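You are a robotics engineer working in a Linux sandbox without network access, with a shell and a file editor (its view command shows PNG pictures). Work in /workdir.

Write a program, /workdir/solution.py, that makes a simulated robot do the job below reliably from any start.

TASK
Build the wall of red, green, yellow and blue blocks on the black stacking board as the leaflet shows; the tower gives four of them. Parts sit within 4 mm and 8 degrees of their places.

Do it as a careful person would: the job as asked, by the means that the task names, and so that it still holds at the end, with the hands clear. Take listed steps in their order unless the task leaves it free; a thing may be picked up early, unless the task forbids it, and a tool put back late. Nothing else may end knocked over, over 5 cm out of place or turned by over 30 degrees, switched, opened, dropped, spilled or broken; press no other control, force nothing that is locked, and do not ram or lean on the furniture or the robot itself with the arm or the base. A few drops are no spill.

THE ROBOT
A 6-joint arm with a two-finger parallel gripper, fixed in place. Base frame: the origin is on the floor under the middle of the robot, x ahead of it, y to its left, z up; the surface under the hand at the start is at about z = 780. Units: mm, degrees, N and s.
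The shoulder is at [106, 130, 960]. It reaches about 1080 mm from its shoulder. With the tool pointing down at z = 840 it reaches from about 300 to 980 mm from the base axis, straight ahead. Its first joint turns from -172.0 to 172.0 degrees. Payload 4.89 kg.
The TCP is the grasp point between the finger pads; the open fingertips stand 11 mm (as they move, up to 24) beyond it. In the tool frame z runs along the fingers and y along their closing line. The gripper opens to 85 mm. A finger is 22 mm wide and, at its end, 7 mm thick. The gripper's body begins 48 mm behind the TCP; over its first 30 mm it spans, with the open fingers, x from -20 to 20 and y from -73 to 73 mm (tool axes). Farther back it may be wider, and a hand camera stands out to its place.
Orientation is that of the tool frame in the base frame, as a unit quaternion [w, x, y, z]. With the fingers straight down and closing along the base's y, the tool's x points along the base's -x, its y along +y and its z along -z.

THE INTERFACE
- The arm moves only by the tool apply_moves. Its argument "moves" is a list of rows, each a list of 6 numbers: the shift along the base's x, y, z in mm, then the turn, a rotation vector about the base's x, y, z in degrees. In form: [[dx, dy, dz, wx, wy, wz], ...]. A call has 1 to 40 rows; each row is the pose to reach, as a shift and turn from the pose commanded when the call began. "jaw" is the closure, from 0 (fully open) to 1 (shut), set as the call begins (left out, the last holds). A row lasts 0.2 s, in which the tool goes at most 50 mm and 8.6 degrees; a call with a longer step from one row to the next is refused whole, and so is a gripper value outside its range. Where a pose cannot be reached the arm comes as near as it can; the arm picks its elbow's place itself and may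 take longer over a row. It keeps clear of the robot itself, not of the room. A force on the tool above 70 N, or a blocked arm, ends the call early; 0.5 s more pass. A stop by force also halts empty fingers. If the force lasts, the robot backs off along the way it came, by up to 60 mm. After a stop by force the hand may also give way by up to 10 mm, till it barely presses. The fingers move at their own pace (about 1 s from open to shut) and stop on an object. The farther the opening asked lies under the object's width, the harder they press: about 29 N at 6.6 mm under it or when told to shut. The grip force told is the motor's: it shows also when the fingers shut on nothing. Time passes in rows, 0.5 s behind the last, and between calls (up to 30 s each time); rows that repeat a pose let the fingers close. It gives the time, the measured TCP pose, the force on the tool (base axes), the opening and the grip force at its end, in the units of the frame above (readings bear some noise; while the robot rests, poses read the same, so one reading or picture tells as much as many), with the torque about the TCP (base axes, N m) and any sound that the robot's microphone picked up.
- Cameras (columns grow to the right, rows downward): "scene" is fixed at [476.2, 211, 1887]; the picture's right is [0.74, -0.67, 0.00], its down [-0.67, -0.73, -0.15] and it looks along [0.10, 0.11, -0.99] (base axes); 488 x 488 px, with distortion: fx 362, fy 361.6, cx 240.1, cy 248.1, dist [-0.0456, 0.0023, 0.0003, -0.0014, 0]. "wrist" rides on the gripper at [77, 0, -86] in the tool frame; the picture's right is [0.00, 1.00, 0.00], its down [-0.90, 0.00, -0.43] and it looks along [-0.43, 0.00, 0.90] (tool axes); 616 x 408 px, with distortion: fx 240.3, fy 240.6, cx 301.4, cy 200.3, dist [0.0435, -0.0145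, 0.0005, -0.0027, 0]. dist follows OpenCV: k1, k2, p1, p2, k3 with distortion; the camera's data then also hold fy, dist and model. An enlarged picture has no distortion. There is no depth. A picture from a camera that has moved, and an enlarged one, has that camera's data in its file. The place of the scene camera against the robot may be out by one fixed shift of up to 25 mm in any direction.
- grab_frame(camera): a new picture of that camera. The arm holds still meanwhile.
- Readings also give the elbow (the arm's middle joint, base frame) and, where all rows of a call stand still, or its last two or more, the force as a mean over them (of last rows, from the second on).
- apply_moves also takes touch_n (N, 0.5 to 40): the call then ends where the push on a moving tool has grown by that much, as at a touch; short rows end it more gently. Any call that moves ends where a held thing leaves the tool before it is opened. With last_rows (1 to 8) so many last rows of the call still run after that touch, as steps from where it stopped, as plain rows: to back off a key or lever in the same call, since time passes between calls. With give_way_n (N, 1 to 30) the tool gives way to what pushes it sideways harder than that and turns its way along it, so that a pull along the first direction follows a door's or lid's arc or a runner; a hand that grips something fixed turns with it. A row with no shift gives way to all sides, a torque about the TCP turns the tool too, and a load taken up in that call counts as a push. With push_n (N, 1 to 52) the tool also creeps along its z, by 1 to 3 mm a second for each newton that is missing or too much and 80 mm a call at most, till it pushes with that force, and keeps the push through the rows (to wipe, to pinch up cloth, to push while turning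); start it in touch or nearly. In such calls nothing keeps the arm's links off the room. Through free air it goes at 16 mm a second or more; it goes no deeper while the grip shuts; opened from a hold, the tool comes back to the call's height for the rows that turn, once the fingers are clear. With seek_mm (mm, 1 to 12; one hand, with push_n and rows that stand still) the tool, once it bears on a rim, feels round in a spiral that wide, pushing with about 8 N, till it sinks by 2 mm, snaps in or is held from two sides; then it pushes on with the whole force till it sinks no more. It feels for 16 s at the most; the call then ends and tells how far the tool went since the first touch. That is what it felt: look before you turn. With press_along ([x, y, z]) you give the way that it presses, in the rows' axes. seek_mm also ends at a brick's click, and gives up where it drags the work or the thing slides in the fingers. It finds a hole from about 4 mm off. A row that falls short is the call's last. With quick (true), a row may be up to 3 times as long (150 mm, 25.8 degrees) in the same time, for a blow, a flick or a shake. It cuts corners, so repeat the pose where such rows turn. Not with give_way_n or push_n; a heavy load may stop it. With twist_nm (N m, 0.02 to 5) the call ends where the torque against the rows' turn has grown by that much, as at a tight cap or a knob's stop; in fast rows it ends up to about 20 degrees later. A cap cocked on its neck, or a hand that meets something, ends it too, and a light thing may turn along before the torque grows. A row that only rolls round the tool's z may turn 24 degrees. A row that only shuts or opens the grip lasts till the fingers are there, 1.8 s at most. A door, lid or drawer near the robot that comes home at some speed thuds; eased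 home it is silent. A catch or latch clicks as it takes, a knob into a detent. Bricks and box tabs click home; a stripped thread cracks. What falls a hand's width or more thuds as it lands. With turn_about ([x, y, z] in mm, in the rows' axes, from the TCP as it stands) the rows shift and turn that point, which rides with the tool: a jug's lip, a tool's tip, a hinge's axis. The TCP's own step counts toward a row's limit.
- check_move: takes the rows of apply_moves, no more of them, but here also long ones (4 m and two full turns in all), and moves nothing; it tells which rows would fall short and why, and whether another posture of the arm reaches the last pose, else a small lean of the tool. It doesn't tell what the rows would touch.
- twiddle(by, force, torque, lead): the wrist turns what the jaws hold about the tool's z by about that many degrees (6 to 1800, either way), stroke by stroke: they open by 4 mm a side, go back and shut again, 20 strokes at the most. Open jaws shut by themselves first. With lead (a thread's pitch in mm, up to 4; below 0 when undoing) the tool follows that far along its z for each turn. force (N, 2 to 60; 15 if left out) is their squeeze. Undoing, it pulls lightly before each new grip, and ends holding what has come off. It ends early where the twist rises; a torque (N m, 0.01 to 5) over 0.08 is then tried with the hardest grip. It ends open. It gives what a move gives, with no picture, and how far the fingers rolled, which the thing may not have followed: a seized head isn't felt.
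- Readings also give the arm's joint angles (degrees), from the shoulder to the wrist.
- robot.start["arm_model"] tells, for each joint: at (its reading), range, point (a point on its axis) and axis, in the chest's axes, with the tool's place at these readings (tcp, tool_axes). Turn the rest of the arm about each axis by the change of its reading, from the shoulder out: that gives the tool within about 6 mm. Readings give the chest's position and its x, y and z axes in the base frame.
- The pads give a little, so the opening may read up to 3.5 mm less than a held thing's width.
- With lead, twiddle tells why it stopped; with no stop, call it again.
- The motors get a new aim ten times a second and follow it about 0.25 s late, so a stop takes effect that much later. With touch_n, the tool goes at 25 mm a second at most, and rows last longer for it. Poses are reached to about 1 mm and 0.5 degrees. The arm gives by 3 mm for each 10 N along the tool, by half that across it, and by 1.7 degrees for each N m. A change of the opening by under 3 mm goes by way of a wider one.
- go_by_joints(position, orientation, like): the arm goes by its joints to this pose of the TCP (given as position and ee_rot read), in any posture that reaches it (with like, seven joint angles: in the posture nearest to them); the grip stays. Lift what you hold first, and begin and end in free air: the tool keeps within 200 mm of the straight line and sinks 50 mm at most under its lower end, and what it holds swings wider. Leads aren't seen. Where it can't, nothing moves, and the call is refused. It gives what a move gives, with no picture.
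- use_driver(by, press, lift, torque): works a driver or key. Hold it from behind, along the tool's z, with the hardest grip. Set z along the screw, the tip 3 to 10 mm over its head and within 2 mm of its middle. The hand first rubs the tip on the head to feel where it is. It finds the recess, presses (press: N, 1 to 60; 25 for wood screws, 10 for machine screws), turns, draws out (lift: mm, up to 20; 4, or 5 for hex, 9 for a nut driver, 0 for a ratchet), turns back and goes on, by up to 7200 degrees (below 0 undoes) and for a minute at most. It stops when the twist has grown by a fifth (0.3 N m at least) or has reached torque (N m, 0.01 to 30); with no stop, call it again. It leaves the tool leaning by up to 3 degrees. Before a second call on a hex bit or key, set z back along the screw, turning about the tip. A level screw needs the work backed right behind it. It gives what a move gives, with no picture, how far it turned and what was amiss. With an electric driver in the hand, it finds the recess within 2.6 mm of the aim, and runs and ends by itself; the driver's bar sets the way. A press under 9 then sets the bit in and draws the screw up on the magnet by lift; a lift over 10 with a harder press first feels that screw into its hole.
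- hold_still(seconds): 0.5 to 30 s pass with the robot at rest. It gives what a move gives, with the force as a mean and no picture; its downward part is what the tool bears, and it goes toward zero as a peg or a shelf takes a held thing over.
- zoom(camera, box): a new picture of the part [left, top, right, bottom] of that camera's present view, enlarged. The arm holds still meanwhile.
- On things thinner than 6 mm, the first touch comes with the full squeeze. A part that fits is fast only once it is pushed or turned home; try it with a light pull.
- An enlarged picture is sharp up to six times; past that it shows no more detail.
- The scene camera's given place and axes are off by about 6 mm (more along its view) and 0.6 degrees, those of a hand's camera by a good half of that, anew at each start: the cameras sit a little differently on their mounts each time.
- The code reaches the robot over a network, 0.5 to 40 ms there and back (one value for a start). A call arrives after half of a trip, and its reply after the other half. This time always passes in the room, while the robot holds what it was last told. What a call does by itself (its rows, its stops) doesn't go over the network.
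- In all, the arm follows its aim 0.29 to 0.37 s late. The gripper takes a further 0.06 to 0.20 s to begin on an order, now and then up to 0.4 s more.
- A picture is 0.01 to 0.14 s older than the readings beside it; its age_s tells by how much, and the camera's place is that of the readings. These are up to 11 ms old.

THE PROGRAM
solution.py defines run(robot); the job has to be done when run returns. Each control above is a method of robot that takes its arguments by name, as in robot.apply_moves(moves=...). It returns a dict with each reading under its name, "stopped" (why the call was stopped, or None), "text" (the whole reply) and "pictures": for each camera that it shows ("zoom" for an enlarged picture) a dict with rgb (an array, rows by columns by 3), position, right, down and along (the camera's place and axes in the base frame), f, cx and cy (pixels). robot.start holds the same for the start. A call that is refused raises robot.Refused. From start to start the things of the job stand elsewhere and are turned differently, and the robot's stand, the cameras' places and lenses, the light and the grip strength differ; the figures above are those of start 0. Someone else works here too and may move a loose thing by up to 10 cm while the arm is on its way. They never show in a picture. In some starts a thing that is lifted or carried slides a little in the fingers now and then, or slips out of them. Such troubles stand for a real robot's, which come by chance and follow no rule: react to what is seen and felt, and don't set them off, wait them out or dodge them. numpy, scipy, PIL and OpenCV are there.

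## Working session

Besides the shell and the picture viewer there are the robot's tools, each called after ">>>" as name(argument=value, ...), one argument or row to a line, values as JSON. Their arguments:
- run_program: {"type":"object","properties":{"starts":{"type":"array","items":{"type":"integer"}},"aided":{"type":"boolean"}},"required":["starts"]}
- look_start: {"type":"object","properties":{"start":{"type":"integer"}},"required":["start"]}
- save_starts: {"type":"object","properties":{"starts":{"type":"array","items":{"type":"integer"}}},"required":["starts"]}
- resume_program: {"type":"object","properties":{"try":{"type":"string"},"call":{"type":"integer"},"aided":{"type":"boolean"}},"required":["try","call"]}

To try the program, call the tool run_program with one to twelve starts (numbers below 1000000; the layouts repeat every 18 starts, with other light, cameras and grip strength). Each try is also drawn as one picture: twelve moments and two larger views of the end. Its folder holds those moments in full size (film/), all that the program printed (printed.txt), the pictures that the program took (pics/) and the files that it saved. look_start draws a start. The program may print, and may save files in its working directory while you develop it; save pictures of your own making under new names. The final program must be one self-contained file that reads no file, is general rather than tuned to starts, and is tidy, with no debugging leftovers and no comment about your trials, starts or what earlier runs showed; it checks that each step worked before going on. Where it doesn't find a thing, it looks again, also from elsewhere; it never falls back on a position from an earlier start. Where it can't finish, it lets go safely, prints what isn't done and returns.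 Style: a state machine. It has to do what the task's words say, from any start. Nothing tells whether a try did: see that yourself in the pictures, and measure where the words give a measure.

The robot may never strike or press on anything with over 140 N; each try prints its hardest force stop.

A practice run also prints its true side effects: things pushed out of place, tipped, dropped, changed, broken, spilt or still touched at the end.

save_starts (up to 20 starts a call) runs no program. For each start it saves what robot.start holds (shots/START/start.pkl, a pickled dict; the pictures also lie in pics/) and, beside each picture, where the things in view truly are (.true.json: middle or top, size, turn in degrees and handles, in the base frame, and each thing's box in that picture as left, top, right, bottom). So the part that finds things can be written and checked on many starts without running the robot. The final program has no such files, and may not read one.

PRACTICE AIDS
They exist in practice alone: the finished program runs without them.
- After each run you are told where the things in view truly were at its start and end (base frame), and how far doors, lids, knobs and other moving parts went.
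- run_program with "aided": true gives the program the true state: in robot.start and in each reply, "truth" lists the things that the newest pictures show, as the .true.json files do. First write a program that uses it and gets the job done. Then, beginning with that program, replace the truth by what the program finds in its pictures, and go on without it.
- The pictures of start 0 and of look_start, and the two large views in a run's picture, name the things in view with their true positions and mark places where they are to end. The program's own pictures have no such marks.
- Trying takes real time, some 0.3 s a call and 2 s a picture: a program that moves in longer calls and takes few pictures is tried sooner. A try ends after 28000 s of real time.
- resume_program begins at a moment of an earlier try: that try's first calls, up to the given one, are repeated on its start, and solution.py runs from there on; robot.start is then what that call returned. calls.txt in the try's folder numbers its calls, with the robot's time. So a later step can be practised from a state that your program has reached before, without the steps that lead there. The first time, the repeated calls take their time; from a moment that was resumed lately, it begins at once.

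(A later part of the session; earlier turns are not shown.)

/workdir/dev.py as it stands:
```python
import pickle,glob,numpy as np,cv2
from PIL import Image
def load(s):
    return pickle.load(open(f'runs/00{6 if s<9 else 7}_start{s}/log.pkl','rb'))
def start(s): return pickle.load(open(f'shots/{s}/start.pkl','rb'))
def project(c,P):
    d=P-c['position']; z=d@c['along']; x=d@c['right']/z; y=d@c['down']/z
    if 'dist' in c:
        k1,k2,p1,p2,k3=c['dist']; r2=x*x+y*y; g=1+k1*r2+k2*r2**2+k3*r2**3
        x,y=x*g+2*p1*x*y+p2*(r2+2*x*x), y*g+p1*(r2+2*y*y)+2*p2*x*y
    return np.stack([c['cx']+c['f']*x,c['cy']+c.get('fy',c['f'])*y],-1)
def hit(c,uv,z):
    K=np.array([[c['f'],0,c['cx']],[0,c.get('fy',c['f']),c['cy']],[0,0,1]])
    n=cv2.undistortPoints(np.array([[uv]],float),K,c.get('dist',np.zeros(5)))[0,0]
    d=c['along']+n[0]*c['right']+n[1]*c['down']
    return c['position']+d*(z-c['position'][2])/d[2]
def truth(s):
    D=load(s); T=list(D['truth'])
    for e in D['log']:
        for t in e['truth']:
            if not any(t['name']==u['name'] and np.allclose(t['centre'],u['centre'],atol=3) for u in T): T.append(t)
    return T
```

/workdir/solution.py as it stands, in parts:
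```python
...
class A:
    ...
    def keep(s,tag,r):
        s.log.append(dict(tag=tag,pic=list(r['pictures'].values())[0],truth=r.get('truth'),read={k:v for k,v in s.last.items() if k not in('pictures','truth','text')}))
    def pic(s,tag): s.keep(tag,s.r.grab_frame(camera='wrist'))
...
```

View /workdir/tmp/a.png

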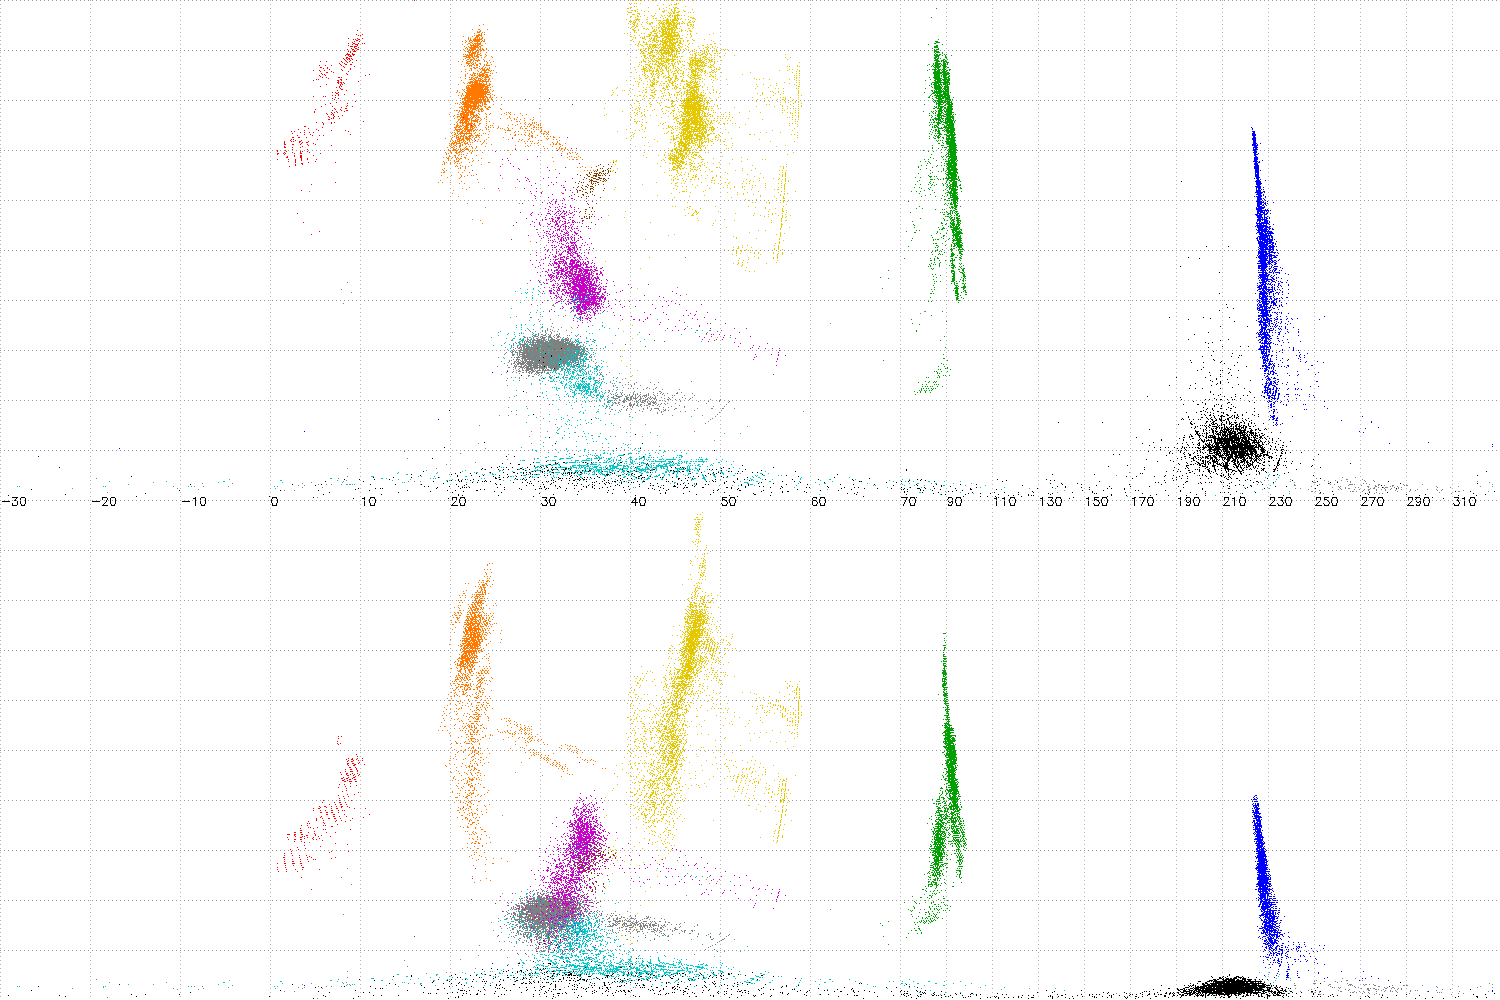

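```bash
cd /workdir; mkdir -p src
cat > build.sh <<'E'
#!/bin/sh
cd /workdir
python3 - "$@" <<'P'
import glob,sys
parts=[open(f).read().strip('\n') for f in sorted(glob.glob('src/[a-e]_*.py'))]
parts+=[open(f).read().strip('\n') for f in sys.argv[1:]]
open('solution.py','w').write('\n\n\n'.join(parts)+'\n')
P
E
chmod +x build.sh
cat > src/a_geo.py <<'E'
"""Build the leaflet's wall of nine blocks on the stacking board.

A state machine surveys the table with the hand camera, calibrates that camera on the board and
then fetches and sets one block after the other, row by row. Each block is measured before it is
gripped, in the fingers, and again in the wall. Units are mm, degrees and N.
"""
import itertools
from collections import namedtuple

import cv2
import numpy as np
from scipy.spatial.transform import Rotation

# ---------------------------------------------------------------------------- the things

TABLE_Z = 780.0
CUBE = 35.0
CUBE_ROUNDING = 1.2
BOARD_SIZE = np.array([230.0, 90.0, 18.0])
STRIPE_SIZE, STRIPE_Y = (212.0, 8.4), -35.0
POCKET_PITCH, POCKET_DEPTH = 50.4, 8.0
TRAY_SIZE, TRAY_WALL, TRAY_FLOOR = np.array([230.0, 150.0, 26.0]), 7.0, 5.0

# The leaflet's rows from the bottom up, each from left to right with the white stripe in front.
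WALL = (("green", "yellow", "blue", "red"), ("red", "green", "yellow"), ("blue", "red"))
WALL_COLOURS = ("red", "green", "yellow", "blue")
Slot = namedtuple("Slot", "row x colour")
SLOTS = [Slot(row, (i - (len(colours) - 1) / 2) * POCKET_PITCH, colour)
         for row, colours in enumerate(WALL) for i, colour in enumerate(colours)]

# The leaflet's size and lean, and a sketch of its print (# ink, . paper) to find it by.
LEAFLET_SIZE, LEAFLET_LEAN, LEAFLET_DEPTH = (420.0, 297.0), 27.0, 193.0
LEAFLET_PRINT = """
@@PRINT@@
""".split()

UP = np.array([0.0, 0.0, 1.0])
POINTING_DOWN = np.diag([-1.0, 1.0, -1.0])


# ---------------------------------------------------------------------------- geometry

def turn(*rotation_vector):
    return Rotation.from_rotvec(np.array(rotation_vector, float), degrees=True).as_matrix()


def rotation_vector(matrix):
    return Rotation.from_matrix(matrix).as_rotvec(degrees=True)


def wrap(angle, period=360.0):
    return (angle + period / 2) % period - period / 2


def unit(vector):
    return vector / np.linalg.norm(vector, axis=-1, keepdims=True)


def apart(a, b):
    """The level distance between two points."""
    return float(np.hypot(a[0] - b[0], a[1] - b[1]))


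class Pose:
    """A position p and a rotation matrix R."""

    def __init__(self, p, R=np.eye(3)):
        self.p, self.R = np.array(p, float), np.array(R, float)

    def __matmul__(self, other):
        return Pose(self.world(other.p), self.R @ other.R)

    def inverse(self):
        return Pose(-self.R.T @ self.p, self.R.T)

    def world(self, points):
        return np.asarray(points) @ self.R.T + self.p

    def local(self, points):
        return (np.asarray(points) - self.p) @ self.R

    def shifted(self, shift):
        return Pose(self.p + shift, self.R)

    def nudged(self, change):
        """This pose after a shift and a turn in its own axes."""
        return self @ Pose(change[:3], turn(*change[3:]))

    @property
    def yaw(self):
        return float(np.degrees(np.arctan2(self.R[1, 0] - self.R[0, 1], self.R[0, 0] + self.R[1, 1])))

    @property
    def tilt(self):
        return float(np.degrees(np.arccos(min(1.0, self.R[2, 2]))))


def level_pose(point, yaw):
    return Pose(point, turn(0, 0, yaw))


def tool_pose(point, yaw, lean=0.0):
    """The tool pointing down, turned by yaw and leaned about its closing line."""
    return Pose(point, turn(0, 0, yaw) @ POINTING_DOWN @ turn(0, lean, 0))


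def upright(pose):
    """The same cube, with its axes renamed so that z is the one nearest to straight up."""
    namings = pose.R @ Rotation.create_group("O").as_matrix()
    return Pose(pose.p, max(namings, key=lambda R: R[2, 2] + 1e-3 * np.trace(R.T @ pose.R)))


class Box:
    SIGNS = np.array(list(itertools.product((-1, 1), repeat=3)))

    def __init__(self, pose, size):
        self.pose, self.half = pose, np.ones(3) * size / 2

    @classmethod
    def spanning(cls, frame, corner, opposite):
        corner, opposite = np.array(corner, float), np.array(opposite, float)
        return cls(frame @ Pose((corner + opposite) / 2), np.abs(corner - opposite))

    def corners(self):
        return self.pose.world(self.SIGNS * self.half)

    def surface(self, spacing):
        """Points spread over the faces."""
        axes = [np.linspace(-h, h, int(np.ceil(2 * h / spacing)) + 1) for h in self.half]
        grid = np.stack(np.meshgrid(*axes), -1).reshape(-1, 3)
        return self.pose.world(grid[np.isclose(np.abs(grid), self.half).any(1)])

    def distance(self, points):
        """The distance of points from the box; below zero inside."""
        beyond = np.abs(self.pose.local(points)) - self.half
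        return np.linalg.norm(np.maximum(beyond, 0), axis=-1) + np.minimum(beyond.max(-1), 0)

    def hides(self, eye, points, margin=0.0):
        """Whether the box, grown by margin, stands between the eye and each of the points."""
        origin = self.pose.local(eye)
        ray = self.pose.local(points) - origin + 1e-9
        a, b = (-self.half - margin - origin) / ray, (self.half + margin - origin) / ray
        enters, leaves = np.minimum(a, b).max(-1), np.maximum(a, b).min(-1)
        return (enters < leaves) & (enters < 1) & (leaves > 0)


def fingertip(opening):
    """How far the fingertips stand beyond the TCP at this opening."""
    link = 57.0
    return 24.3 - link + np.sqrt(link ** 2 - (opening / 2 - 5.5) ** 2)


def gripper_boxes(tool, opening):
    """The gripper's body and, for each finger, its tip, pad, knuckle and links."""
    tip, pad = fingertip(opening), opening / 2
    boxes = [Box.spanning(tool, (-30, -40, -130), (30, 40, -52))]
    for side in (-1, 1):
        for width, inner, outer, start, end in ((11, pad, pad + 7.5, 0, 12), (11, pad, pad + 13, 12, 38),
                                                (15, pad + 2, pad + 31, 38, 58), (20, pad, 73, 58, 100)):
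            boxes.append(Box.spanning(tool, (-width, side * inner, tip - end), (width, side * outer, tip - start)))
    return boxes
E
cat > src/b_vision.py <<'E'
# ---------------------------------------------------------------------------- pictures

def ramp(value, middle, width):
    return np.clip((value - middle) / width + 0.5, 0, 1)


def camera_axes(picture):
    return Rotation.from_matrix(np.column_stack([picture[a] for a in ("right", "down", "along")])).as_matrix()


def read_pose(reading):
    w, x, y, z = reading["ee_rot"]
    return Pose(reading["position"], Rotation.from_quat([x, y, z, w]).as_matrix())


class Camera:
    """The hand camera: its mount on the tool and its white balance."""
    TABLE_COLOUR = np.array([160, 138, 114]) / 255

    def __init__(self, start):
        picture = start["pictures"]["wrist"]
        self.given_mount = read_pose(start).inverse() @ Pose(picture["position"], camera_axes(picture))
        self.mount = self.given_mount
        self.gains = np.full(3, 1 / 255)

    def balance(self, pictures):
        """Set the gains so that the table, which fills most of these pictures, gets its usual colour."""
        rgb = np.vstack([p["rgb"][:len(p["rgb"]) // 2].reshape(-1, 3) for p in pictures]) + 1.0
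        warm = (rgb[:, 0] > 1.12 * rgb[:, 2]) & (rgb[:, 0] > rgb[:, 1]) & (rgb[:, 0] < 2 * rgb[:, 2])
        self.gains = self.TABLE_COLOUR / np.median(rgb[warm] if warm.mean() > 0.1 else rgb, axis=0)


class View:
    """A picture of the hand camera, with the place that it was taken from."""

    def __init__(self, camera, picture, reading):
        self.camera = camera
        self.tool = Pose(reading["position"], camera_axes(picture) @ camera.given_mount.R.T)
        self.gripper = gripper_boxes(self.tool, reading["gripper_width"])
        self.rgb = (picture["rgb"] * camera.gains).astype(np.float32)
        self.height, self.width = self.rgb.shape[:2]
        self.focal = np.array([picture["f"], picture.get("fy", picture["f"])])
        self.centre = np.array([picture["cx"], picture["cy"]])
        self.dist = np.array(picture.get("dist", np.zeros(5)), float)
        self.colours = self.classify()
        self.brightness = np.log(self.rgb[..., 0] + 0.08)
        self.coarse_rays = self.rays(np.stack(np.meshgrid(np.arange(1, self.width, 3.0),
                                                          np.arange(1, self.height, 3.0)), -1))
        self.behind_gripper = self.covered(self.gripper, 2.0)

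    @property
    def pose(self):
        return self.tool @ self.camera.mount

    def classify(self):
        """For each block colour a map of how surely (0 to 1) a pixel has it."""
        hue, saturation, value = cv2.split(cv2.cvtColor(cv2.GaussianBlur(self.rgb, (0, 0), 0.7), cv2.COLOR_RGB2HSV))
        chroma = saturation * value

        def hues(low, high, blend):
            return ramp(-np.abs(wrap(hue - (low + high) / 2)), (low - high) / 2, blend) * ramp(chroma, 0.035, 0.02)

        return {
            "red": hues(-25, 15, 4) * ramp(saturation, 0.34, 0.1),
            "orange": hues(16, 28, 3) * ramp(saturation, 0.58, 0.1) * ramp(value, 0.3, 0.1),
            "yellow": hues(38.5, 68, 3) * ramp(saturation, np.interp(hue, (40, 50), (0.6, 0.4)), 0.1),
            "green": hues(68, 145, 8) * ramp(saturation, 0.14, 0.06),
            "blue": hues(214, 262, 8) * np.maximum(ramp(chroma, 0.075, 0.03), ramp(saturation, 0.42, 0.1)),
            "white": ramp(-saturation, -0.17, 0.06) * ramp(value, 0.5, 0.1),
        }

    def project(self, points, pose=None):
        """The pixels of points; far outside the picture for those that are out of sight."""
        local = (pose or self.pose).local(points)
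        xy = local[..., :2] / np.maximum(local[..., 2:], 1e-3)
        x, y = xy[..., 0], xy[..., 1]
        k1, k2, p1, p2, k3 = self.dist
        r2 = np.minimum(x * x + y * y, 3.0)
        bend = np.stack([2 * p1 * x * y + p2 * (r2 + 2 * x * x), p1 * (r2 + 2 * y * y) + 2 * p2 * x * y], -1)
        xy = xy * (1 + r2 * (k1 + r2 * (k2 + r2 * k3)))[..., None] + bend * (r2 < 3.0)[..., None]
        return np.clip(xy * self.focal + self.centre, -1e4, 1e4)

    def rays(self, pixels):
        """The directions of pixels in the camera's axes."""
        normal = (np.asarray(pixels, float) - self.centre) / self.focal
        xy = cv2.undistortPoints(normal.reshape(-1, 1, 2), np.eye(3), self.dist).reshape(normal.shape)
        return np.concatenate([xy, np.ones_like(xy[..., :1])], -1)

    def point_at(self, pixel, z):
        """The point at height z that a pixel shows."""
        ray = self.pose.R @ self.rays(pixel)
        return self.pose.p + ray * (z - self.pose.p[2]) / min(ray[2], -1e-3)

    def inside(self, pixels, border=2):
        return ((pixels > border) & (pixels < np.array([self.width, self.height]) - 1 - border)).all(-1)

    def sees(self, points, screens=()):
        """Whether points are in the picture, and behind neither the gripper nor one of the screens."""
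        seen = self.inside(self.project(points))
        for box in (*self.gripper, *screens):
            seen &= ~box.hides(self.pose.p, points, 1.5)
        return seen

    def covered(self, boxes, margin):
        """The mask of the pixels that look at one of the boxes."""
        far = self.pose.world(self.coarse_rays * 3000)
        mask = np.zeros(far.shape[:2], np.uint8)
        for box in boxes:
            mask |= box.hides(self.pose.p, far, margin)
        return np.kron(mask, np.ones((3, 3), np.uint8))[np.ix_(
            np.minimum(np.arange(self.height), 3 * len(mask) - 1),
            np.minimum(np.arange(self.width), 3 * mask.shape[1] - 1))] > 0

    @staticmethod
    def sample(image, pixels):
        """The image's values at a two-dimensional array of pixels."""
        return cv2.remap(image, pixels.astype(np.float32), None, cv2.INTER_LINEAR, borderMode=cv2.BORDER_REPLICATE)


# ---------------------------------------------------------------------------- finding patterns

def match_pattern(views, feature, high, low, centre, radius, yaws, step):
    """Slide and turn a pattern over the table till a feature is high at some points and low at the others.

    The points' z are heights in the base frame. Returns the correlation, the place and the yaw.
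    """
    points = np.vstack([high, low])
    kinds = [0] * len(high) + [1] * len(low)
    rim = int(np.hypot(points[:, 0], points[:, 1]).max() / step) + 2
    n = 2 * int(radius / step) + 1
    axis = step * (np.arange(n + 2 * rim) - (n // 2 + rim))
    x, y = np.meshgrid(centre[0] + axis, centre[1] + axis, indexing="ij")
    layers = {z: np.zeros((3, *x.shape), np.float32) for z in set(points[:, 2])}
    for view in views:
        image = feature(view)
        for z, layer in layers.items():
            pixels = view.project(np.stack([x, y, np.full_like(x, z)], -1))
            seen = view.inside(pixels) & (view.sample(view.behind_gripper.astype(np.float32), pixels) < 0.01)
            value = view.sample(image, pixels)
            layer += np.stack([seen, seen * value, seen * value ** 2])
    best = (-1.0, np.array(centre[:2], float), 0.0)
    for yaw in yaws:
        cells = np.rint(points @ turn(0, 0, yaw).T / step).astype(int) + rim
        sums = np.zeros((2, 3, n, n), np.float32)
        for kind, (i, j, _), z in zip(kinds, cells, points[:, 2]):
            sums[kind] += layers[z][:, i:i + n, j:j + n]
        counts, total = sums[:, 0] + 1e-3, sums.sum(0) + 1e-3
        spread = np.sqrt(np.maximum(total[2] / total[0] - (total[1] / total[0]) ** 2, 0) + 1e-4)
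        score = (sums[0, 1] / counts[0] - sums[1, 1] / counts[1]) / spread * np.sqrt(counts.prod(0)) / total[0]
        score *= np.minimum(1, np.minimum(counts[0] / len(high), counts[1] / len(low)) / 0.6)
        i, j = np.unravel_index(score.argmax(), score.shape)
        if score[i, j] > best[0]:
            best = (float(score[i, j]), np.array([x[i + rim, 0], y[0, j + rim]]), float(yaw))
    return best


def find_pattern(views, feature, high, low, centre, radius, yaws, step):
    """A coarse and then a fine search for a pattern."""
    _, place, yaw = match_pattern(views, feature, high, low, centre, radius, yaws, step)
    fine_yaws = yaw + (yaws[1] - yaws[0]) * np.linspace(-1, 1, 9)
    return match_pattern(views, feature, high, low, place, 2 * step, fine_yaws, step / 4)


def outline(length, width, z, spacing):
    """Points round a level rectangle."""
    xs = np.linspace(-length / 2, length / 2, int(length / spacing) + 2)
    ys = np.linspace(-width / 2, width / 2, int(width / spacing) + 2)
    return np.array([(x, y, z) for x in xs for y in ys if x in xs[[0, -1]] or y in ys[[0, -1]]])


def find_leaflet(views, table, centre, facing):
    """The pose of the middle of the leaflet's foot, or None."""
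    cell = LEAFLET_SIZE[0] / len(LEAFLET_PRINT[0])
    slope = turn(-LEAFLET_LEAN, 0, 0) @ UP
    marks = {mark: np.array([((column + 0.5) * cell - LEAFLET_SIZE[0] / 2, 0, table) + (row + 0.5) * cell * slope
                             for row, line in enumerate(LEAFLET_PRINT[::-1])
                             for column, found in enumerate(line) if found == mark]) for mark in ".#"}

    def paper(view):
        return cv2.GaussianBlur(np.log(view.rgb.min(-1) + 0.1), (0, 0), 1.5)

    score, place, yaw = find_pattern(views, paper, marks["."], marks["#"], centre, 600,
                                     facing + np.arange(-80, 81, 5.0), 12.0)
    return (level_pose([*place, table], yaw) if score > 0.5 else None), score


def find_board(views, table, centre, radius):
    """The rough pose of the middle of the board's top, or None."""
    z = table + BOARD_SIZE[2]
    along = np.linspace(-100, 100, 17)
    high = np.vstack([[(x, STRIPE_Y, z) for x in np.linspace(-100, 100, 26)], outline(254, 114, z, 20)])
    low = np.array([(x, y, z) for x in along for y in (-25, 25, 41) if y < 30 or abs(x) > 45]
                   + [(x, y, z) for x in (-108, 108) for y in (-20, -5, 10, 25, 38)])
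    score, place, yaw = find_pattern(views, lambda view: view.brightness, high, low, centre, radius,
                                     np.arange(0, 360, 4.0), 4.0)
    return (level_pose([*place, z], yaw) if score > 0.65 else None), score


def find_tray(views, table, centre, radius):
    """The pose of the middle of the tray's foot, or None."""
    length, width, height = TRAY_SIZE
    high = outline(length - TRAY_WALL, width - TRAY_WALL, table + height, 16)
    low = outline(length + 12, width + 12, table + height, 16)
    score, place, yaw = find_pattern(views, lambda view: view.rgb[..., 0] - view.rgb[..., 2], high, low,
                                     centre, radius, np.arange(0, 180, 3.0), 4.0)
    return (level_pose([*place, table], yaw) if score > 0.65 else None), score


# ---------------------------------------------------------------------------- fitting edges

Edges = namedtuple("Edges", "points tangents outward feature")
Fit = namedtuple("Fit", "pose mount quality samples")


def straight_edge(middle, half, outward, feature, count):
    """Samples on the edge from middle - half to middle + half, across which a feature drops going outward."""
    points = middle + np.linspace(-1, 1, count)[:, None] * half
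    return Edges(points, np.tile(unit(np.array(half, float)), (count, 1)), np.tile(outward, (count, 1)), feature)


def cube_edges(colour):
    """The model of a cube: the edges of its outline as seen from an eye, with their rounding."""
    def edges(view, eye):
        found = []
        for along, a, b in np.eye(3)[[[0, 1, 2], [1, 2, 0], [2, 0, 1]]]:
            for sign_a, sign_b in itertools.product((-1, 1), repeat=2):
                axis = (sign_a * a + sign_b * b) * (CUBE / 2 - CUBE_ROUNDING)
                sight = eye - axis - along * (eye @ along)
                cosine = min(1.0, CUBE_ROUNDING / np.linalg.norm(sight))
                for way in (-1, 1):
                    normal = cosine * unit(sight) + way * np.sqrt(1 - cosine ** 2) * np.cross(along, unit(sight))
                    if sign_a * (normal @ a) >= 0 and sign_b * (normal @ b) >= 0:
                        found.append(straight_edge(axis + CUBE_ROUNDING * normal, along * (CUBE / 2 - 3.5),
                                                   normal, view.colours[colour], 12))
        return found
    return edges


def board_edges(view, eye):
    """The model of the board: its stripe, and those edges of its top whose side is turned away."""
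    found, dark = [], -view.brightness
    for across, along in ((0, 1), (1, 0)):
        for sign in (-1, 1):
            outward, tangent = sign * np.eye(3)[across], np.eye(3)[along]
            found.append(straight_edge(np.array([0, STRIPE_Y, 0]) + outward * STRIPE_SIZE[across] / 2,
                                       tangent * (STRIPE_SIZE[along] / 2 - 2.5), outward, view.brightness,
                                       (30, 5)[along]))
            if eye @ outward < BOARD_SIZE[across] / 2:
                found.append(straight_edge(outward * BOARD_SIZE[across] / 2, tangent * (BOARD_SIZE[along] / 2 - 5),
                                           outward, dark, (24, 16)[along]))
    return found


def find_steps(view, feature, pixels, normals, reach):
    """Search along the normals for the drop of a feature; returns how far out it is and whether there is one."""
    offsets = np.arange(-reach - 3, reach + 3.1, 0.5)
    profile = view.sample(feature, pixels[:, None] + offsets[:, None] * normals[:, None])
    drop = sum(profile[:, 6 - k:-6 - k] - profile[:, 6 + k:profile.shape[1] - 6 + k] for k in (2, 4, 6)) / 3
    best = (drop * (1 - 0.3 * (offsets[6:-6] / reach) ** 2)).argmax(1)
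    out = offsets[6:-6][best]
    window = np.linspace(-2.5, 2.5, 11)
    for _ in range(2):
        rgb = view.sample(view.rgb, pixels[:, None] + (out[:, None] + window)[..., None] * normals[:, None])
        contrast = rgb[:, 0] - rgb[:, -1]
        share = np.einsum("nkc,nc->nk", rgb - rgb[:, -1:], contrast) / ((contrast ** 2).sum(1)[:, None] + 1e-6)
        out = out + np.clip(0.5 * share.clip(0, 1).sum(1) - 2.75, -1.5, 1.5)
    return out, drop[np.arange(len(best)), best] > 0.3


def fit_edges(views, model, pose, freedom, reach, screens=(), mount_freedom=(0,) * 6, held=False):
    """Move a model from a pose till its edges lie on those in the views.

    freedom tells how far it may plausibly shift and turn along each of its own axes, mount_freedom the same
    for the camera's mount, and reach how far off the edges may be at first. The quality of the fit is the
    share of the edge samples in sight that were found where they belong.
    """
    mount = views[0].camera.mount
    sigma = np.array([*freedom, *mount_freedom], float)
    basis = np.diag(sigma)[sigma > 0]
    state = np.zeros(len(basis))

    def placed(values):
        change = values @ basis
        return pose.nudged(change[:6]), mount.nudged(change[6:])

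    def measure(view, distance):
        now, eye = placed(state)[0], view.tool @ placed(state)[1]
        for edges in model(view, now.local(eye.p)):
            points = now.world(edges.points)
            pixels = view.project(points, eye)
            seen = view.inside(pixels, 6) & (held | view.sees(points, screens))
            if not seen.any():
                continue
            normals = unit(view.project(now.world(edges.points + edges.tangents), eye) - pixels + 1e-9) @ [[0, 1], [-1, 0]]
            outward = view.project(now.world(edges.points + edges.outward), eye) - pixels
            normals *= np.sign((normals * outward).sum(1))[:, None]
            scale = view.focal[0] / eye.local(points[seen])[:, 2].mean()
            out, found = find_steps(view, edges.feature, pixels[seen], normals[seen], max(2, round(distance * scale)))
            yield edges.points[seen], pixels[seen] + out[:, None] * normals[seen], normals[seen], found, \
                np.full(len(out), max(0.8, 0.35 * scale))

    def misfit(values):
        now, now_mount = placed(values)
        return np.concatenate([((view.project(now.world(points), view.tool @ now_mount) - targets) * normals).sum(1) / tol
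                               for view, (points, targets, normals, _, tol) in samples])

    for distance in (reach, reach / 2, reach / 4, 1.0):
        samples = [(view, list(measure(view, distance))) for view in views]
        samples = [(view, [np.concatenate(part) for part in zip(*parts)]) for view, parts in samples if parts]
        if not samples:
            return Fit(pose, mount, 0.0, 0)
        usable = np.concatenate([parts[3] for _, parts in samples])
        for softness in (max(1.0, distance), max(1.0, distance / 2), 1.0, 1.0):
            errors = misfit(state)
            slopes = np.column_stack([(misfit(state + step) - errors) / 1e-3 for step in 1e-3 * np.eye(len(state))])
            weighted = slopes.T * usable / (1 + (errors / softness) ** 2)
            state = state - np.linalg.solve(weighted @ slopes + np.eye(len(state)), weighted @ errors + state)
    return Fit(*placed(state), float((usable & (np.abs(misfit(state)) < 1.5)).mean()), len(usable))
E
cat > mkprint.py <<'E'
from dev import *
import re
acc=[];W=[]
for s in range(18):
    t=[t for t in truth(s) if 'leaflet' in t['name']][0]
    a=np.radians(t['yaw']); ex=np.array([np.cos(a),np.sin(a),0]); ey=np.array([-np.sin(a),np.cos(a),0]); o=np.array([*t['centre'][:2],780])
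    U,V=np.meshgrid(np.arange(-210,210.)+.5,np.arange(300,0,-1.)-.5)
    P=o+U[...,None]*ex+(-95+V[...,None]*np.sin(np.radians(27)))*ey+V[...,None]*np.cos(np.radians(27))*np.array([0,0,1])
    for e in load(s)['log'][:2]:
        c=e['pic']; uv=project(c,P).astype(np.float32)
        im=cv2.remap(c['rgb'].min(-1).astype(np.float32),uv[...,0],uv[...,1],cv2.INTER_LINEAR)
        ok=(uv[...,0]>0)&(uv[...,0]<615)&(uv[...,1]<370)&~((uv[...,1]>238)&((uv[...,0]<225)|(uv[...,0]>378)))
        if ok.mean()<.2: continue
        im=im/np.percentile(im[ok],75); im[~ok]=np.nan; acc.append(im)
m=np.nan_to_num(np.nanmedian(acc,0),nan=.7)
Image.fromarray(np.clip(m*220,0,255).astype(np.uint8)).save('tmp/b.png')
g=cv2.resize(m.astype(np.float32),(28,20),interpolation=cv2.INTER_AREA)
rows=[''.join('#' if v<.58 else '.' if v>.88 else '-' for v in r) for r in g]
print('\n'.join(rows))
s=open('src/a_geo.py').read()
open('src/a_geo.py','w').write(s.replace('@@PRINT@@','\n'.join(rows)).replace('(# ink, . paper)','(# ink, . paper, - some of both)'))
E
python3 mkprint.py 2>/dev/null; ./build.sh
cat > t1.py <<'E'
import sys,time
from dev import load,start,truth,Image
from solution import *
def views(s):
    D=load(s); cam=Camera(start(s)); cam.balance([e['pic'] for e in D['log'][:2]])
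    return cam,[View(cam,e['pic'],e['read']) for e in D['log']]
if __name__=='__main__':
  for s in range(18):
    T={t['name']:t for t in truth(s)}
    t0=time.time(); cam,V=views(s); t1=time.time()
    lf,sc=find_leaflet(V[:2],780,[700,550],-50); t2=time.time()
    t=T['block wall leaflet']; e=level_pose(t['centre'],t['yaw']).local(lf.p)
    bd,sb=find_board(V[:2],780,[550,350],450); t3=time.time()
    b=T['stacking board']; tr=T['block tray']
    ty,st=find_tray(V[:2],780,[650,250],450); t4=time.time()
    ty2,st2=find_tray(V[6:],780,tr['centre'],100)
    f=fit_edges(V[3:6],board_edges,bd,(20,20,3,0,0,5),6,mount_freedom=(4,4,4,.5,.5,.5)); t5=time.time()
    d=cam.mount.inverse()@f.mount
    print(s,'leaf %.2f'%sc,np.round(e[:2]),round(lf.yaw-t['yaw']),'board %.2f'%sb,np.round(bd.p-b['centre'])[:2],round(wrap(bd.yaw-b['yaw'])),'tray %.2f %.2f'%(st,st2),ty and np.round(ty.p-tr['centre'])[:2],ty2 and np.round(ty2.p-tr['centre'])[:2],'cal %.2f'%f.quality,np.round(f.pose.p-b['centre']-[0,0,9],1),round(wrap(f.pose.yaw-b['yaw']),1),np.round(d.p,1),np.round(rotation_vector(d.R),2))
  print(np.round(np.diff([t0,t1,t2,t3,t4,t5]),1))
E
python3 t1.py
```

```text
.--.---.---....---------....
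.........---------------..-.
.-......----#-#-###----#--#.
...............----------...
...............--------.....
..-........###--------###-..
.-####---.-######-------#...
.--######--#######----##---.
......---..---####----#-##-.
...............------...--..
.....--.--......------.----.
.-...##-#-.......-----.----.
.............-..............
............####............
...####-...#####-..########-
...####-..-######-.########-
...---#...-#######-########-
.-##----......--#-.--------.
-#######-...................
---------....---------------
0 leaf 0.94 [ -3. -96.] 1 board 0.96 [-7. -1.] 0 tray 0.88 0.97 [-5.  3.] [-2.  3.] cal 0.99 [-0.1 -0.4 -0.1] -0.2 [-2.9 -1.1  0. ] [-0.31  0.02  0.09]
1 leaf 0.93 [  0. -89.] 1 board 0.93 [ 0. -1.] 0 tray 0.86 0.97 [0. 2.] [2. 2.] cal 0.98 [ 0.3  0.4 -0.8] 0.1 [-1.8 -1.6 -2.2] [ 0.09  0.02 -0.09]
2 leaf 0.93 [  4. -99.] 0 board 0.92 [-1. -4.] 0 tray 0.90 0.88 [-2. -1.] [ 0. -4.] cal 0.97 [0.6 0.2 0.2] 0.3 [ 0.7  0.2 -6.7] [-0.23  0.33 -0.21]
3 leaf 0.94 [ -6. -92.] 0 board 0.95 [-7.  0.] 1 tray 0.85 0.97 [-2.  1.] [-1.  3.] cal 1.00 [ 0.1 -0.1 -0.3] 0.4 [-1.  -1.1  4.4] [-0.12 -0.11  0.02]
4 leaf 0.93 [  3. -98.] 0 board 0.93 [-2. -8.] 0 tray 0.81 0.97 [-4. -7.] [-6. -6.] cal 0.97 [ 0.1  0.6 -0.3] 0.3 [5.  1.6 2.9] [-0.31  0.26  0.01]
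5 leaf 0.93 [  4. -95.] 0 board 0.93 [-1. -4.] 0 tray 0.91 0.97 [-2. -3.] [ 0. -5.] cal 1.00 [-0.4  0.2  0.4] 0.6 [ 3.6  0.6 -4.4] [-0.17  0.   -0.22]
6 leaf 0.92 [ -3. -98.] 0 board 0.93 [-9. -7.] -1 tray 0.90 0.97 [-8. -5.] [-5.  2.] cal 0.80 [-14.7  -0.9  -1.4] -0.9 [ 7.8 -7.5  2.1] [-0.23  0.09  0.37]
7 leaf 0.93 [ -1. -98.] 0 board 0.88 [-23.   5.] 179 tray 0.94 0.98 [-7. -3.] [-5.  2.] cal 0.44 [-25.4   9.3  -2.5] 179.1 [ 7.9 -4.   3. ] [0.44 0.31 0.79]
8 leaf 0.92 [  1. -93.] 2 board 0.95 [2. 2.] 1 tray 0.69 0.81 [-1.  4.] [-21. -13.] cal 1.00 [ 0.2 -0.1 -1.9] 0.4 [ 2.4 -2.7 -8.3] [-0.28 -0.25  0.1 ]
9 leaf 0.95 [ -2. -96.] 0 board 0.90 [-5. -3.] 0 tray 0.85 0.98 [-1.  1.] [ 0. -1.] cal 0.94 [-0.2 -0.2 -0.9] -0.2 [ 2.1 -2.4 -1.7] [-0.47 -0.19  0.08]
10 leaf 0.93 [  3. -96.] 1 board 0.92 [-1. -2.] 0 tray 0.88 0.97 [ 4. -2.] [ 1. -1.] cal 0.99 [-0.2  0.5  0.5] 0.2 [-1.5 -0.9 -4.5] [-0.08  0.54  0.31]
11 leaf 0.92 [  7. -93.] 0 board 0.93 [ 2. -7.] 0 tray 0.87 0.97 [ 4. -6.] [ 3. -5.] cal 1.00 [ 0.3  0.1 -0.4] 0.1 [ 1.4 -5.3 -2.1] [-0.23  0.47 -0.06]
12 leaf 0.89 [  1. -89.] 0 board 0.95 [13. 11.] -180 tray 0.93 0.81 [ 0. -2.] [-11. -22.] cal 0.49 [10.1  9.7  0.4] -179.8 [ 3.9 -1.   8. ] [-0.08 -0.29 -0.18]
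13 leaf 0.92 [   4. -100.] 1 board 0.88 [  4. -10.] 1 tray 0.79 0.97 [ 0. -2.] [-1. -4.] cal 0.97 [ 0.2  0.3 -0.7] 0.6 [ 2.4 -0.8 -0.6] [-0.23  0.36  0.09]
14 leaf 0.91 [ -4. -86.] -1 board 0.94 [-1.  1.] 0 tray 0.88 0.97 [5. 1.] [4. 1.] cal 0.99 [ 0.6  0.2 -0.4] 0.4 [ 0.2 -5.   2.9] [-0.04 -0.08 -0.12]
15 leaf 0.93 [ -8. -98.] 0 board 0.91 [-10.   2.] 0 tray 0.93 0.98 [-8.  2.] [-2.  2.] cal 0.99 [-0.7 -0.  -0.6] -0.0 [-0.3 -2.8  0.1] [-0.65 -0.37  0.04]
16 leaf 0.94 [  4. -91.] 1 board 0.90 [ 0. -2.] 0 tray 0.66 0.97 [-1.  5.] [ 4. -1.] cal 0.99 [-0.4 -0.3  0.2] -0.3 [-0.6 -4.4 -6.6] [-0.14  0.02  0.06]
17 leaf 0.93 [ -4. -90.] 0 board 0.94 [-3.  0.] 0 tray 0.87 0.97 [1. 0.] [ 0. -1.] cal 0.98 [-0.2 -0.4  0.1] -0.3 [ 1.7 -0.3  3.9] [ 0.07 -0.14  0.01]
[1.  1.1 1.5 0.8 0.5]
```

```bash
cd /workdir && ls && cat build.sh && wc -l src/* && cat src/a_geo.py
```

```text
build.sh
col.py
dev.py
leaf.py
mkprint.py
mont.py
pics
rect.py
runs
sheet.py
shots
solution.py
src
start0
t1.py
tmp
#!/bin/sh
cd /workdir
python3 - "$@" <<'P'
import glob,sys
parts=[open(f).read().strip('\n') for f in sorted(glob.glob('src/[a-e]_*.py'))]
parts+=[open(f).read().strip('\n') for f in sys.argv[1:]]
open('solution.py','w').write('\n\n\n'.join(parts)+'\n')
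P
  180 src/a_geo.py
  318 src/b_vision.py
  498 total
"""Build the leaflet's wall of nine blocks on the stacking board.

A state machine surveys the table with the hand camera, calibrates that camera on the board and
then fetches and sets one block after the other, row by row. Each block is measured before it is
gripped, in the fingers, and again in the wall. Units are mm, degrees and N.
"""
import itertools
from collections import namedtuple

import cv2
import numpy as np
from scipy.spatial.transform import Rotation

# ---------------------------------------------------------------------------- the things

TABLE_Z = 780.0
CUBE = 35.0
CUBE_ROUNDING = 1.2
BOARD_SIZE = np.array([230.0, 90.0, 18.0])
STRIPE_SIZE, STRIPE_Y = (212.0, 8.4), -35.0
POCKET_PITCH, POCKET_DEPTH = 50.4, 8.0
TRAY_SIZE, TRAY_WALL, TRAY_FLOOR = np.array([230.0, 150.0, 26.0]), 7.0, 5.0

# The leaflet's rows from the bottom up, each from left to right with the white stripe in front.
WALL = (("green", "yellow", "blue", "red"), ("red", "green", "yellow"), ("blue", "red"))
WALL_COLOURS = ("red", "green", "yellow", "blue")
Slot = namedtuple("Slot", "row x colour")
SLOTS = [Slot(row, (i - (len(colours) - 1) / 2) * POCKET_PITCH, colour)
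         for row, colours in enumerate(WALL) for i, colour in enumerate(colours)]

# The leaflet's size and lean, and a sketch of its print (# ink, . paper, - some of both) to find it by.
LEAFLET_SIZE, LEAFLET_LEAN, LEAFLET_DEPTH = (420.0, 297.0), 27.0, 193.0
LEAFLET_PRINT = """
.--.---.---....---------....
.........---------------..-.
.-......----#-#-###----#--#.
...............----------...
...............--------.....
..-........###--------###-..
.-####---.-######-------#...
.--######--#######----##---.
......---..---####----#-##-.
...............------...--..
.....--.--......------.----.
.-...##-#-.......-----.----.
.............-..............
............####............
...####-...#####-..########-
...####-..-######-.########-
...---#...-#######-########-
.-##----......--#-.--------.
-#######-...................
---------....---------------
""".split()

UP = np.array([0.0, 0.0, 1.0])
POINTING_DOWN = np.diag([-1.0, 1.0, -1.0])


# ---------------------------------------------------------------------------- geometry

def turn(*rotation_vector):
    return Rotation.from_rotvec(np.array(rotation_vector, float), degrees=True).as_matrix()


def rotation_vector(matrix):
    return Rotation.from_matrix(matrix).as_rotvec(degrees=True)


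def wrap(angle, period=360.0):
    return (angle + period / 2) % period - period / 2


def unit(vector):
    return vector / np.linalg.norm(vector, axis=-1, keepdims=True)


def apart(a, b):
    """The level distance between two points."""
    return float(np.hypot(a[0] - b[0], a[1] - b[1]))


class Pose:
    """A position p and a rotation matrix R."""

    def __init__(self, p, R=np.eye(3)):
        self.p, self.R = np.array(p, float), np.array(R, float)

    def __matmul__(self, other):
        return Pose(self.world(other.p), self.R @ other.R)

    def inverse(self):
        return Pose(-self.R.T @ self.p, self.R.T)

    def world(self, points):
        return np.asarray(points) @ self.R.T + self.p

    def local(self, points):
        return (np.asarray(points) - self.p) @ self.R

    def shifted(self, shift):
        return Pose(self.p + shift, self.R)

    def nudged(self, change):
        """This pose after a shift and a turn in its own axes."""
        return self @ Pose(change[:3], turn(*change[3:]))

    @property
    def yaw(self):
        return float(np.degrees(np.arctan2(self.R[1, 0] - self.R[0, 1], self.R[0, 0] + self.R[1, 1])))

    @property
    def tilt(self):
        return float(np.degrees(np.arccos(min(1.0, self.R[2, 2]))))


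def level_pose(point, yaw):
    return Pose(point, turn(0, 0, yaw))


def tool_pose(point, yaw, lean=0.0):
    """The tool pointing down, turned by yaw and leaned about its closing line."""
    return Pose(point, turn(0, 0, yaw) @ POINTING_DOWN @ turn(0, lean, 0))


def upright(pose):
    """The same cube, with its axes renamed so that z is the one nearest to straight up."""
    namings = pose.R @ Rotation.create_group("O").as_matrix()
    return Pose(pose.p, max(namings, key=lambda R: R[2, 2] + 1e-3 * np.trace(R.T @ pose.R)))


class Box:
    SIGNS = np.array(list(itertools.product((-1, 1), repeat=3)))

    def __init__(self, pose, size):
        self.pose, self.half = pose, np.ones(3) * size / 2

    @classmethod
    def spanning(cls, frame, corner, opposite):
        corner, opposite = np.array(corner, float), np.array(opposite, float)
        return cls(frame @ Pose((corner + opposite) / 2), np.abs(corner - opposite))

    def corners(self):
        return self.pose.world(self.SIGNS * self.half)

    def surface(self, spacing):
        """Points spread over the faces."""
        axes = [np.linspace(-h, h, int(np.ceil(2 * h / spacing)) + 1) for h in self.half]
        grid = np.stack(np.meshgrid(*axes), -1).reshape(-1, 3)
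        return self.pose.world(grid[np.isclose(np.abs(grid), self.half).any(1)])

    def distance(self, points):
        """The distance of points from the box; below zero inside."""
        beyond = np.abs(self.pose.local(points)) - self.half
        return np.linalg.norm(np.maximum(beyond, 0), axis=-1) + np.minimum(beyond.max(-1), 0)

    def hides(self, eye, points, margin=0.0):
        """Whether the box, grown by margin, stands between the eye and each of the points."""
        origin = self.pose.local(eye)
        ray = self.pose.local(points) - origin + 1e-9
        a, b = (-self.half - margin - origin) / ray, (self.half + margin - origin) / ray
        enters, leaves = np.minimum(a, b).max(-1), np.maximum(a, b).min(-1)
        return (enters < leaves) & (enters < 1) & (leaves > 0)


def fingertip(opening):
    """How far the fingertips stand beyond the TCP at this opening."""
    link = 57.0
    return 24.3 - link + np.sqrt(link ** 2 - (opening / 2 - 5.5) ** 2)


def gripper_boxes(tool, opening):
    """The gripper's body and, for each finger, its tip, pad, knuckle and links."""
    tip, pad = fingertip(opening), opening / 2
    boxes = [Box.spanning(tool, (-30, -40, -130), (30, 40, -52))]
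    for side in (-1, 1):
        for width, inner, outer, start, end in ((11, pad, pad + 7.5, 0, 12), (11, pad, pad + 13, 12, 38),
                                                (15, pad + 2, pad + 31, 38, 58), (20, pad, 73, 58, 100)):
            boxes.append(Box.spanning(tool, (-width, side * inner, tip - end), (width, side * outer, tip - start)))
    return boxes
```

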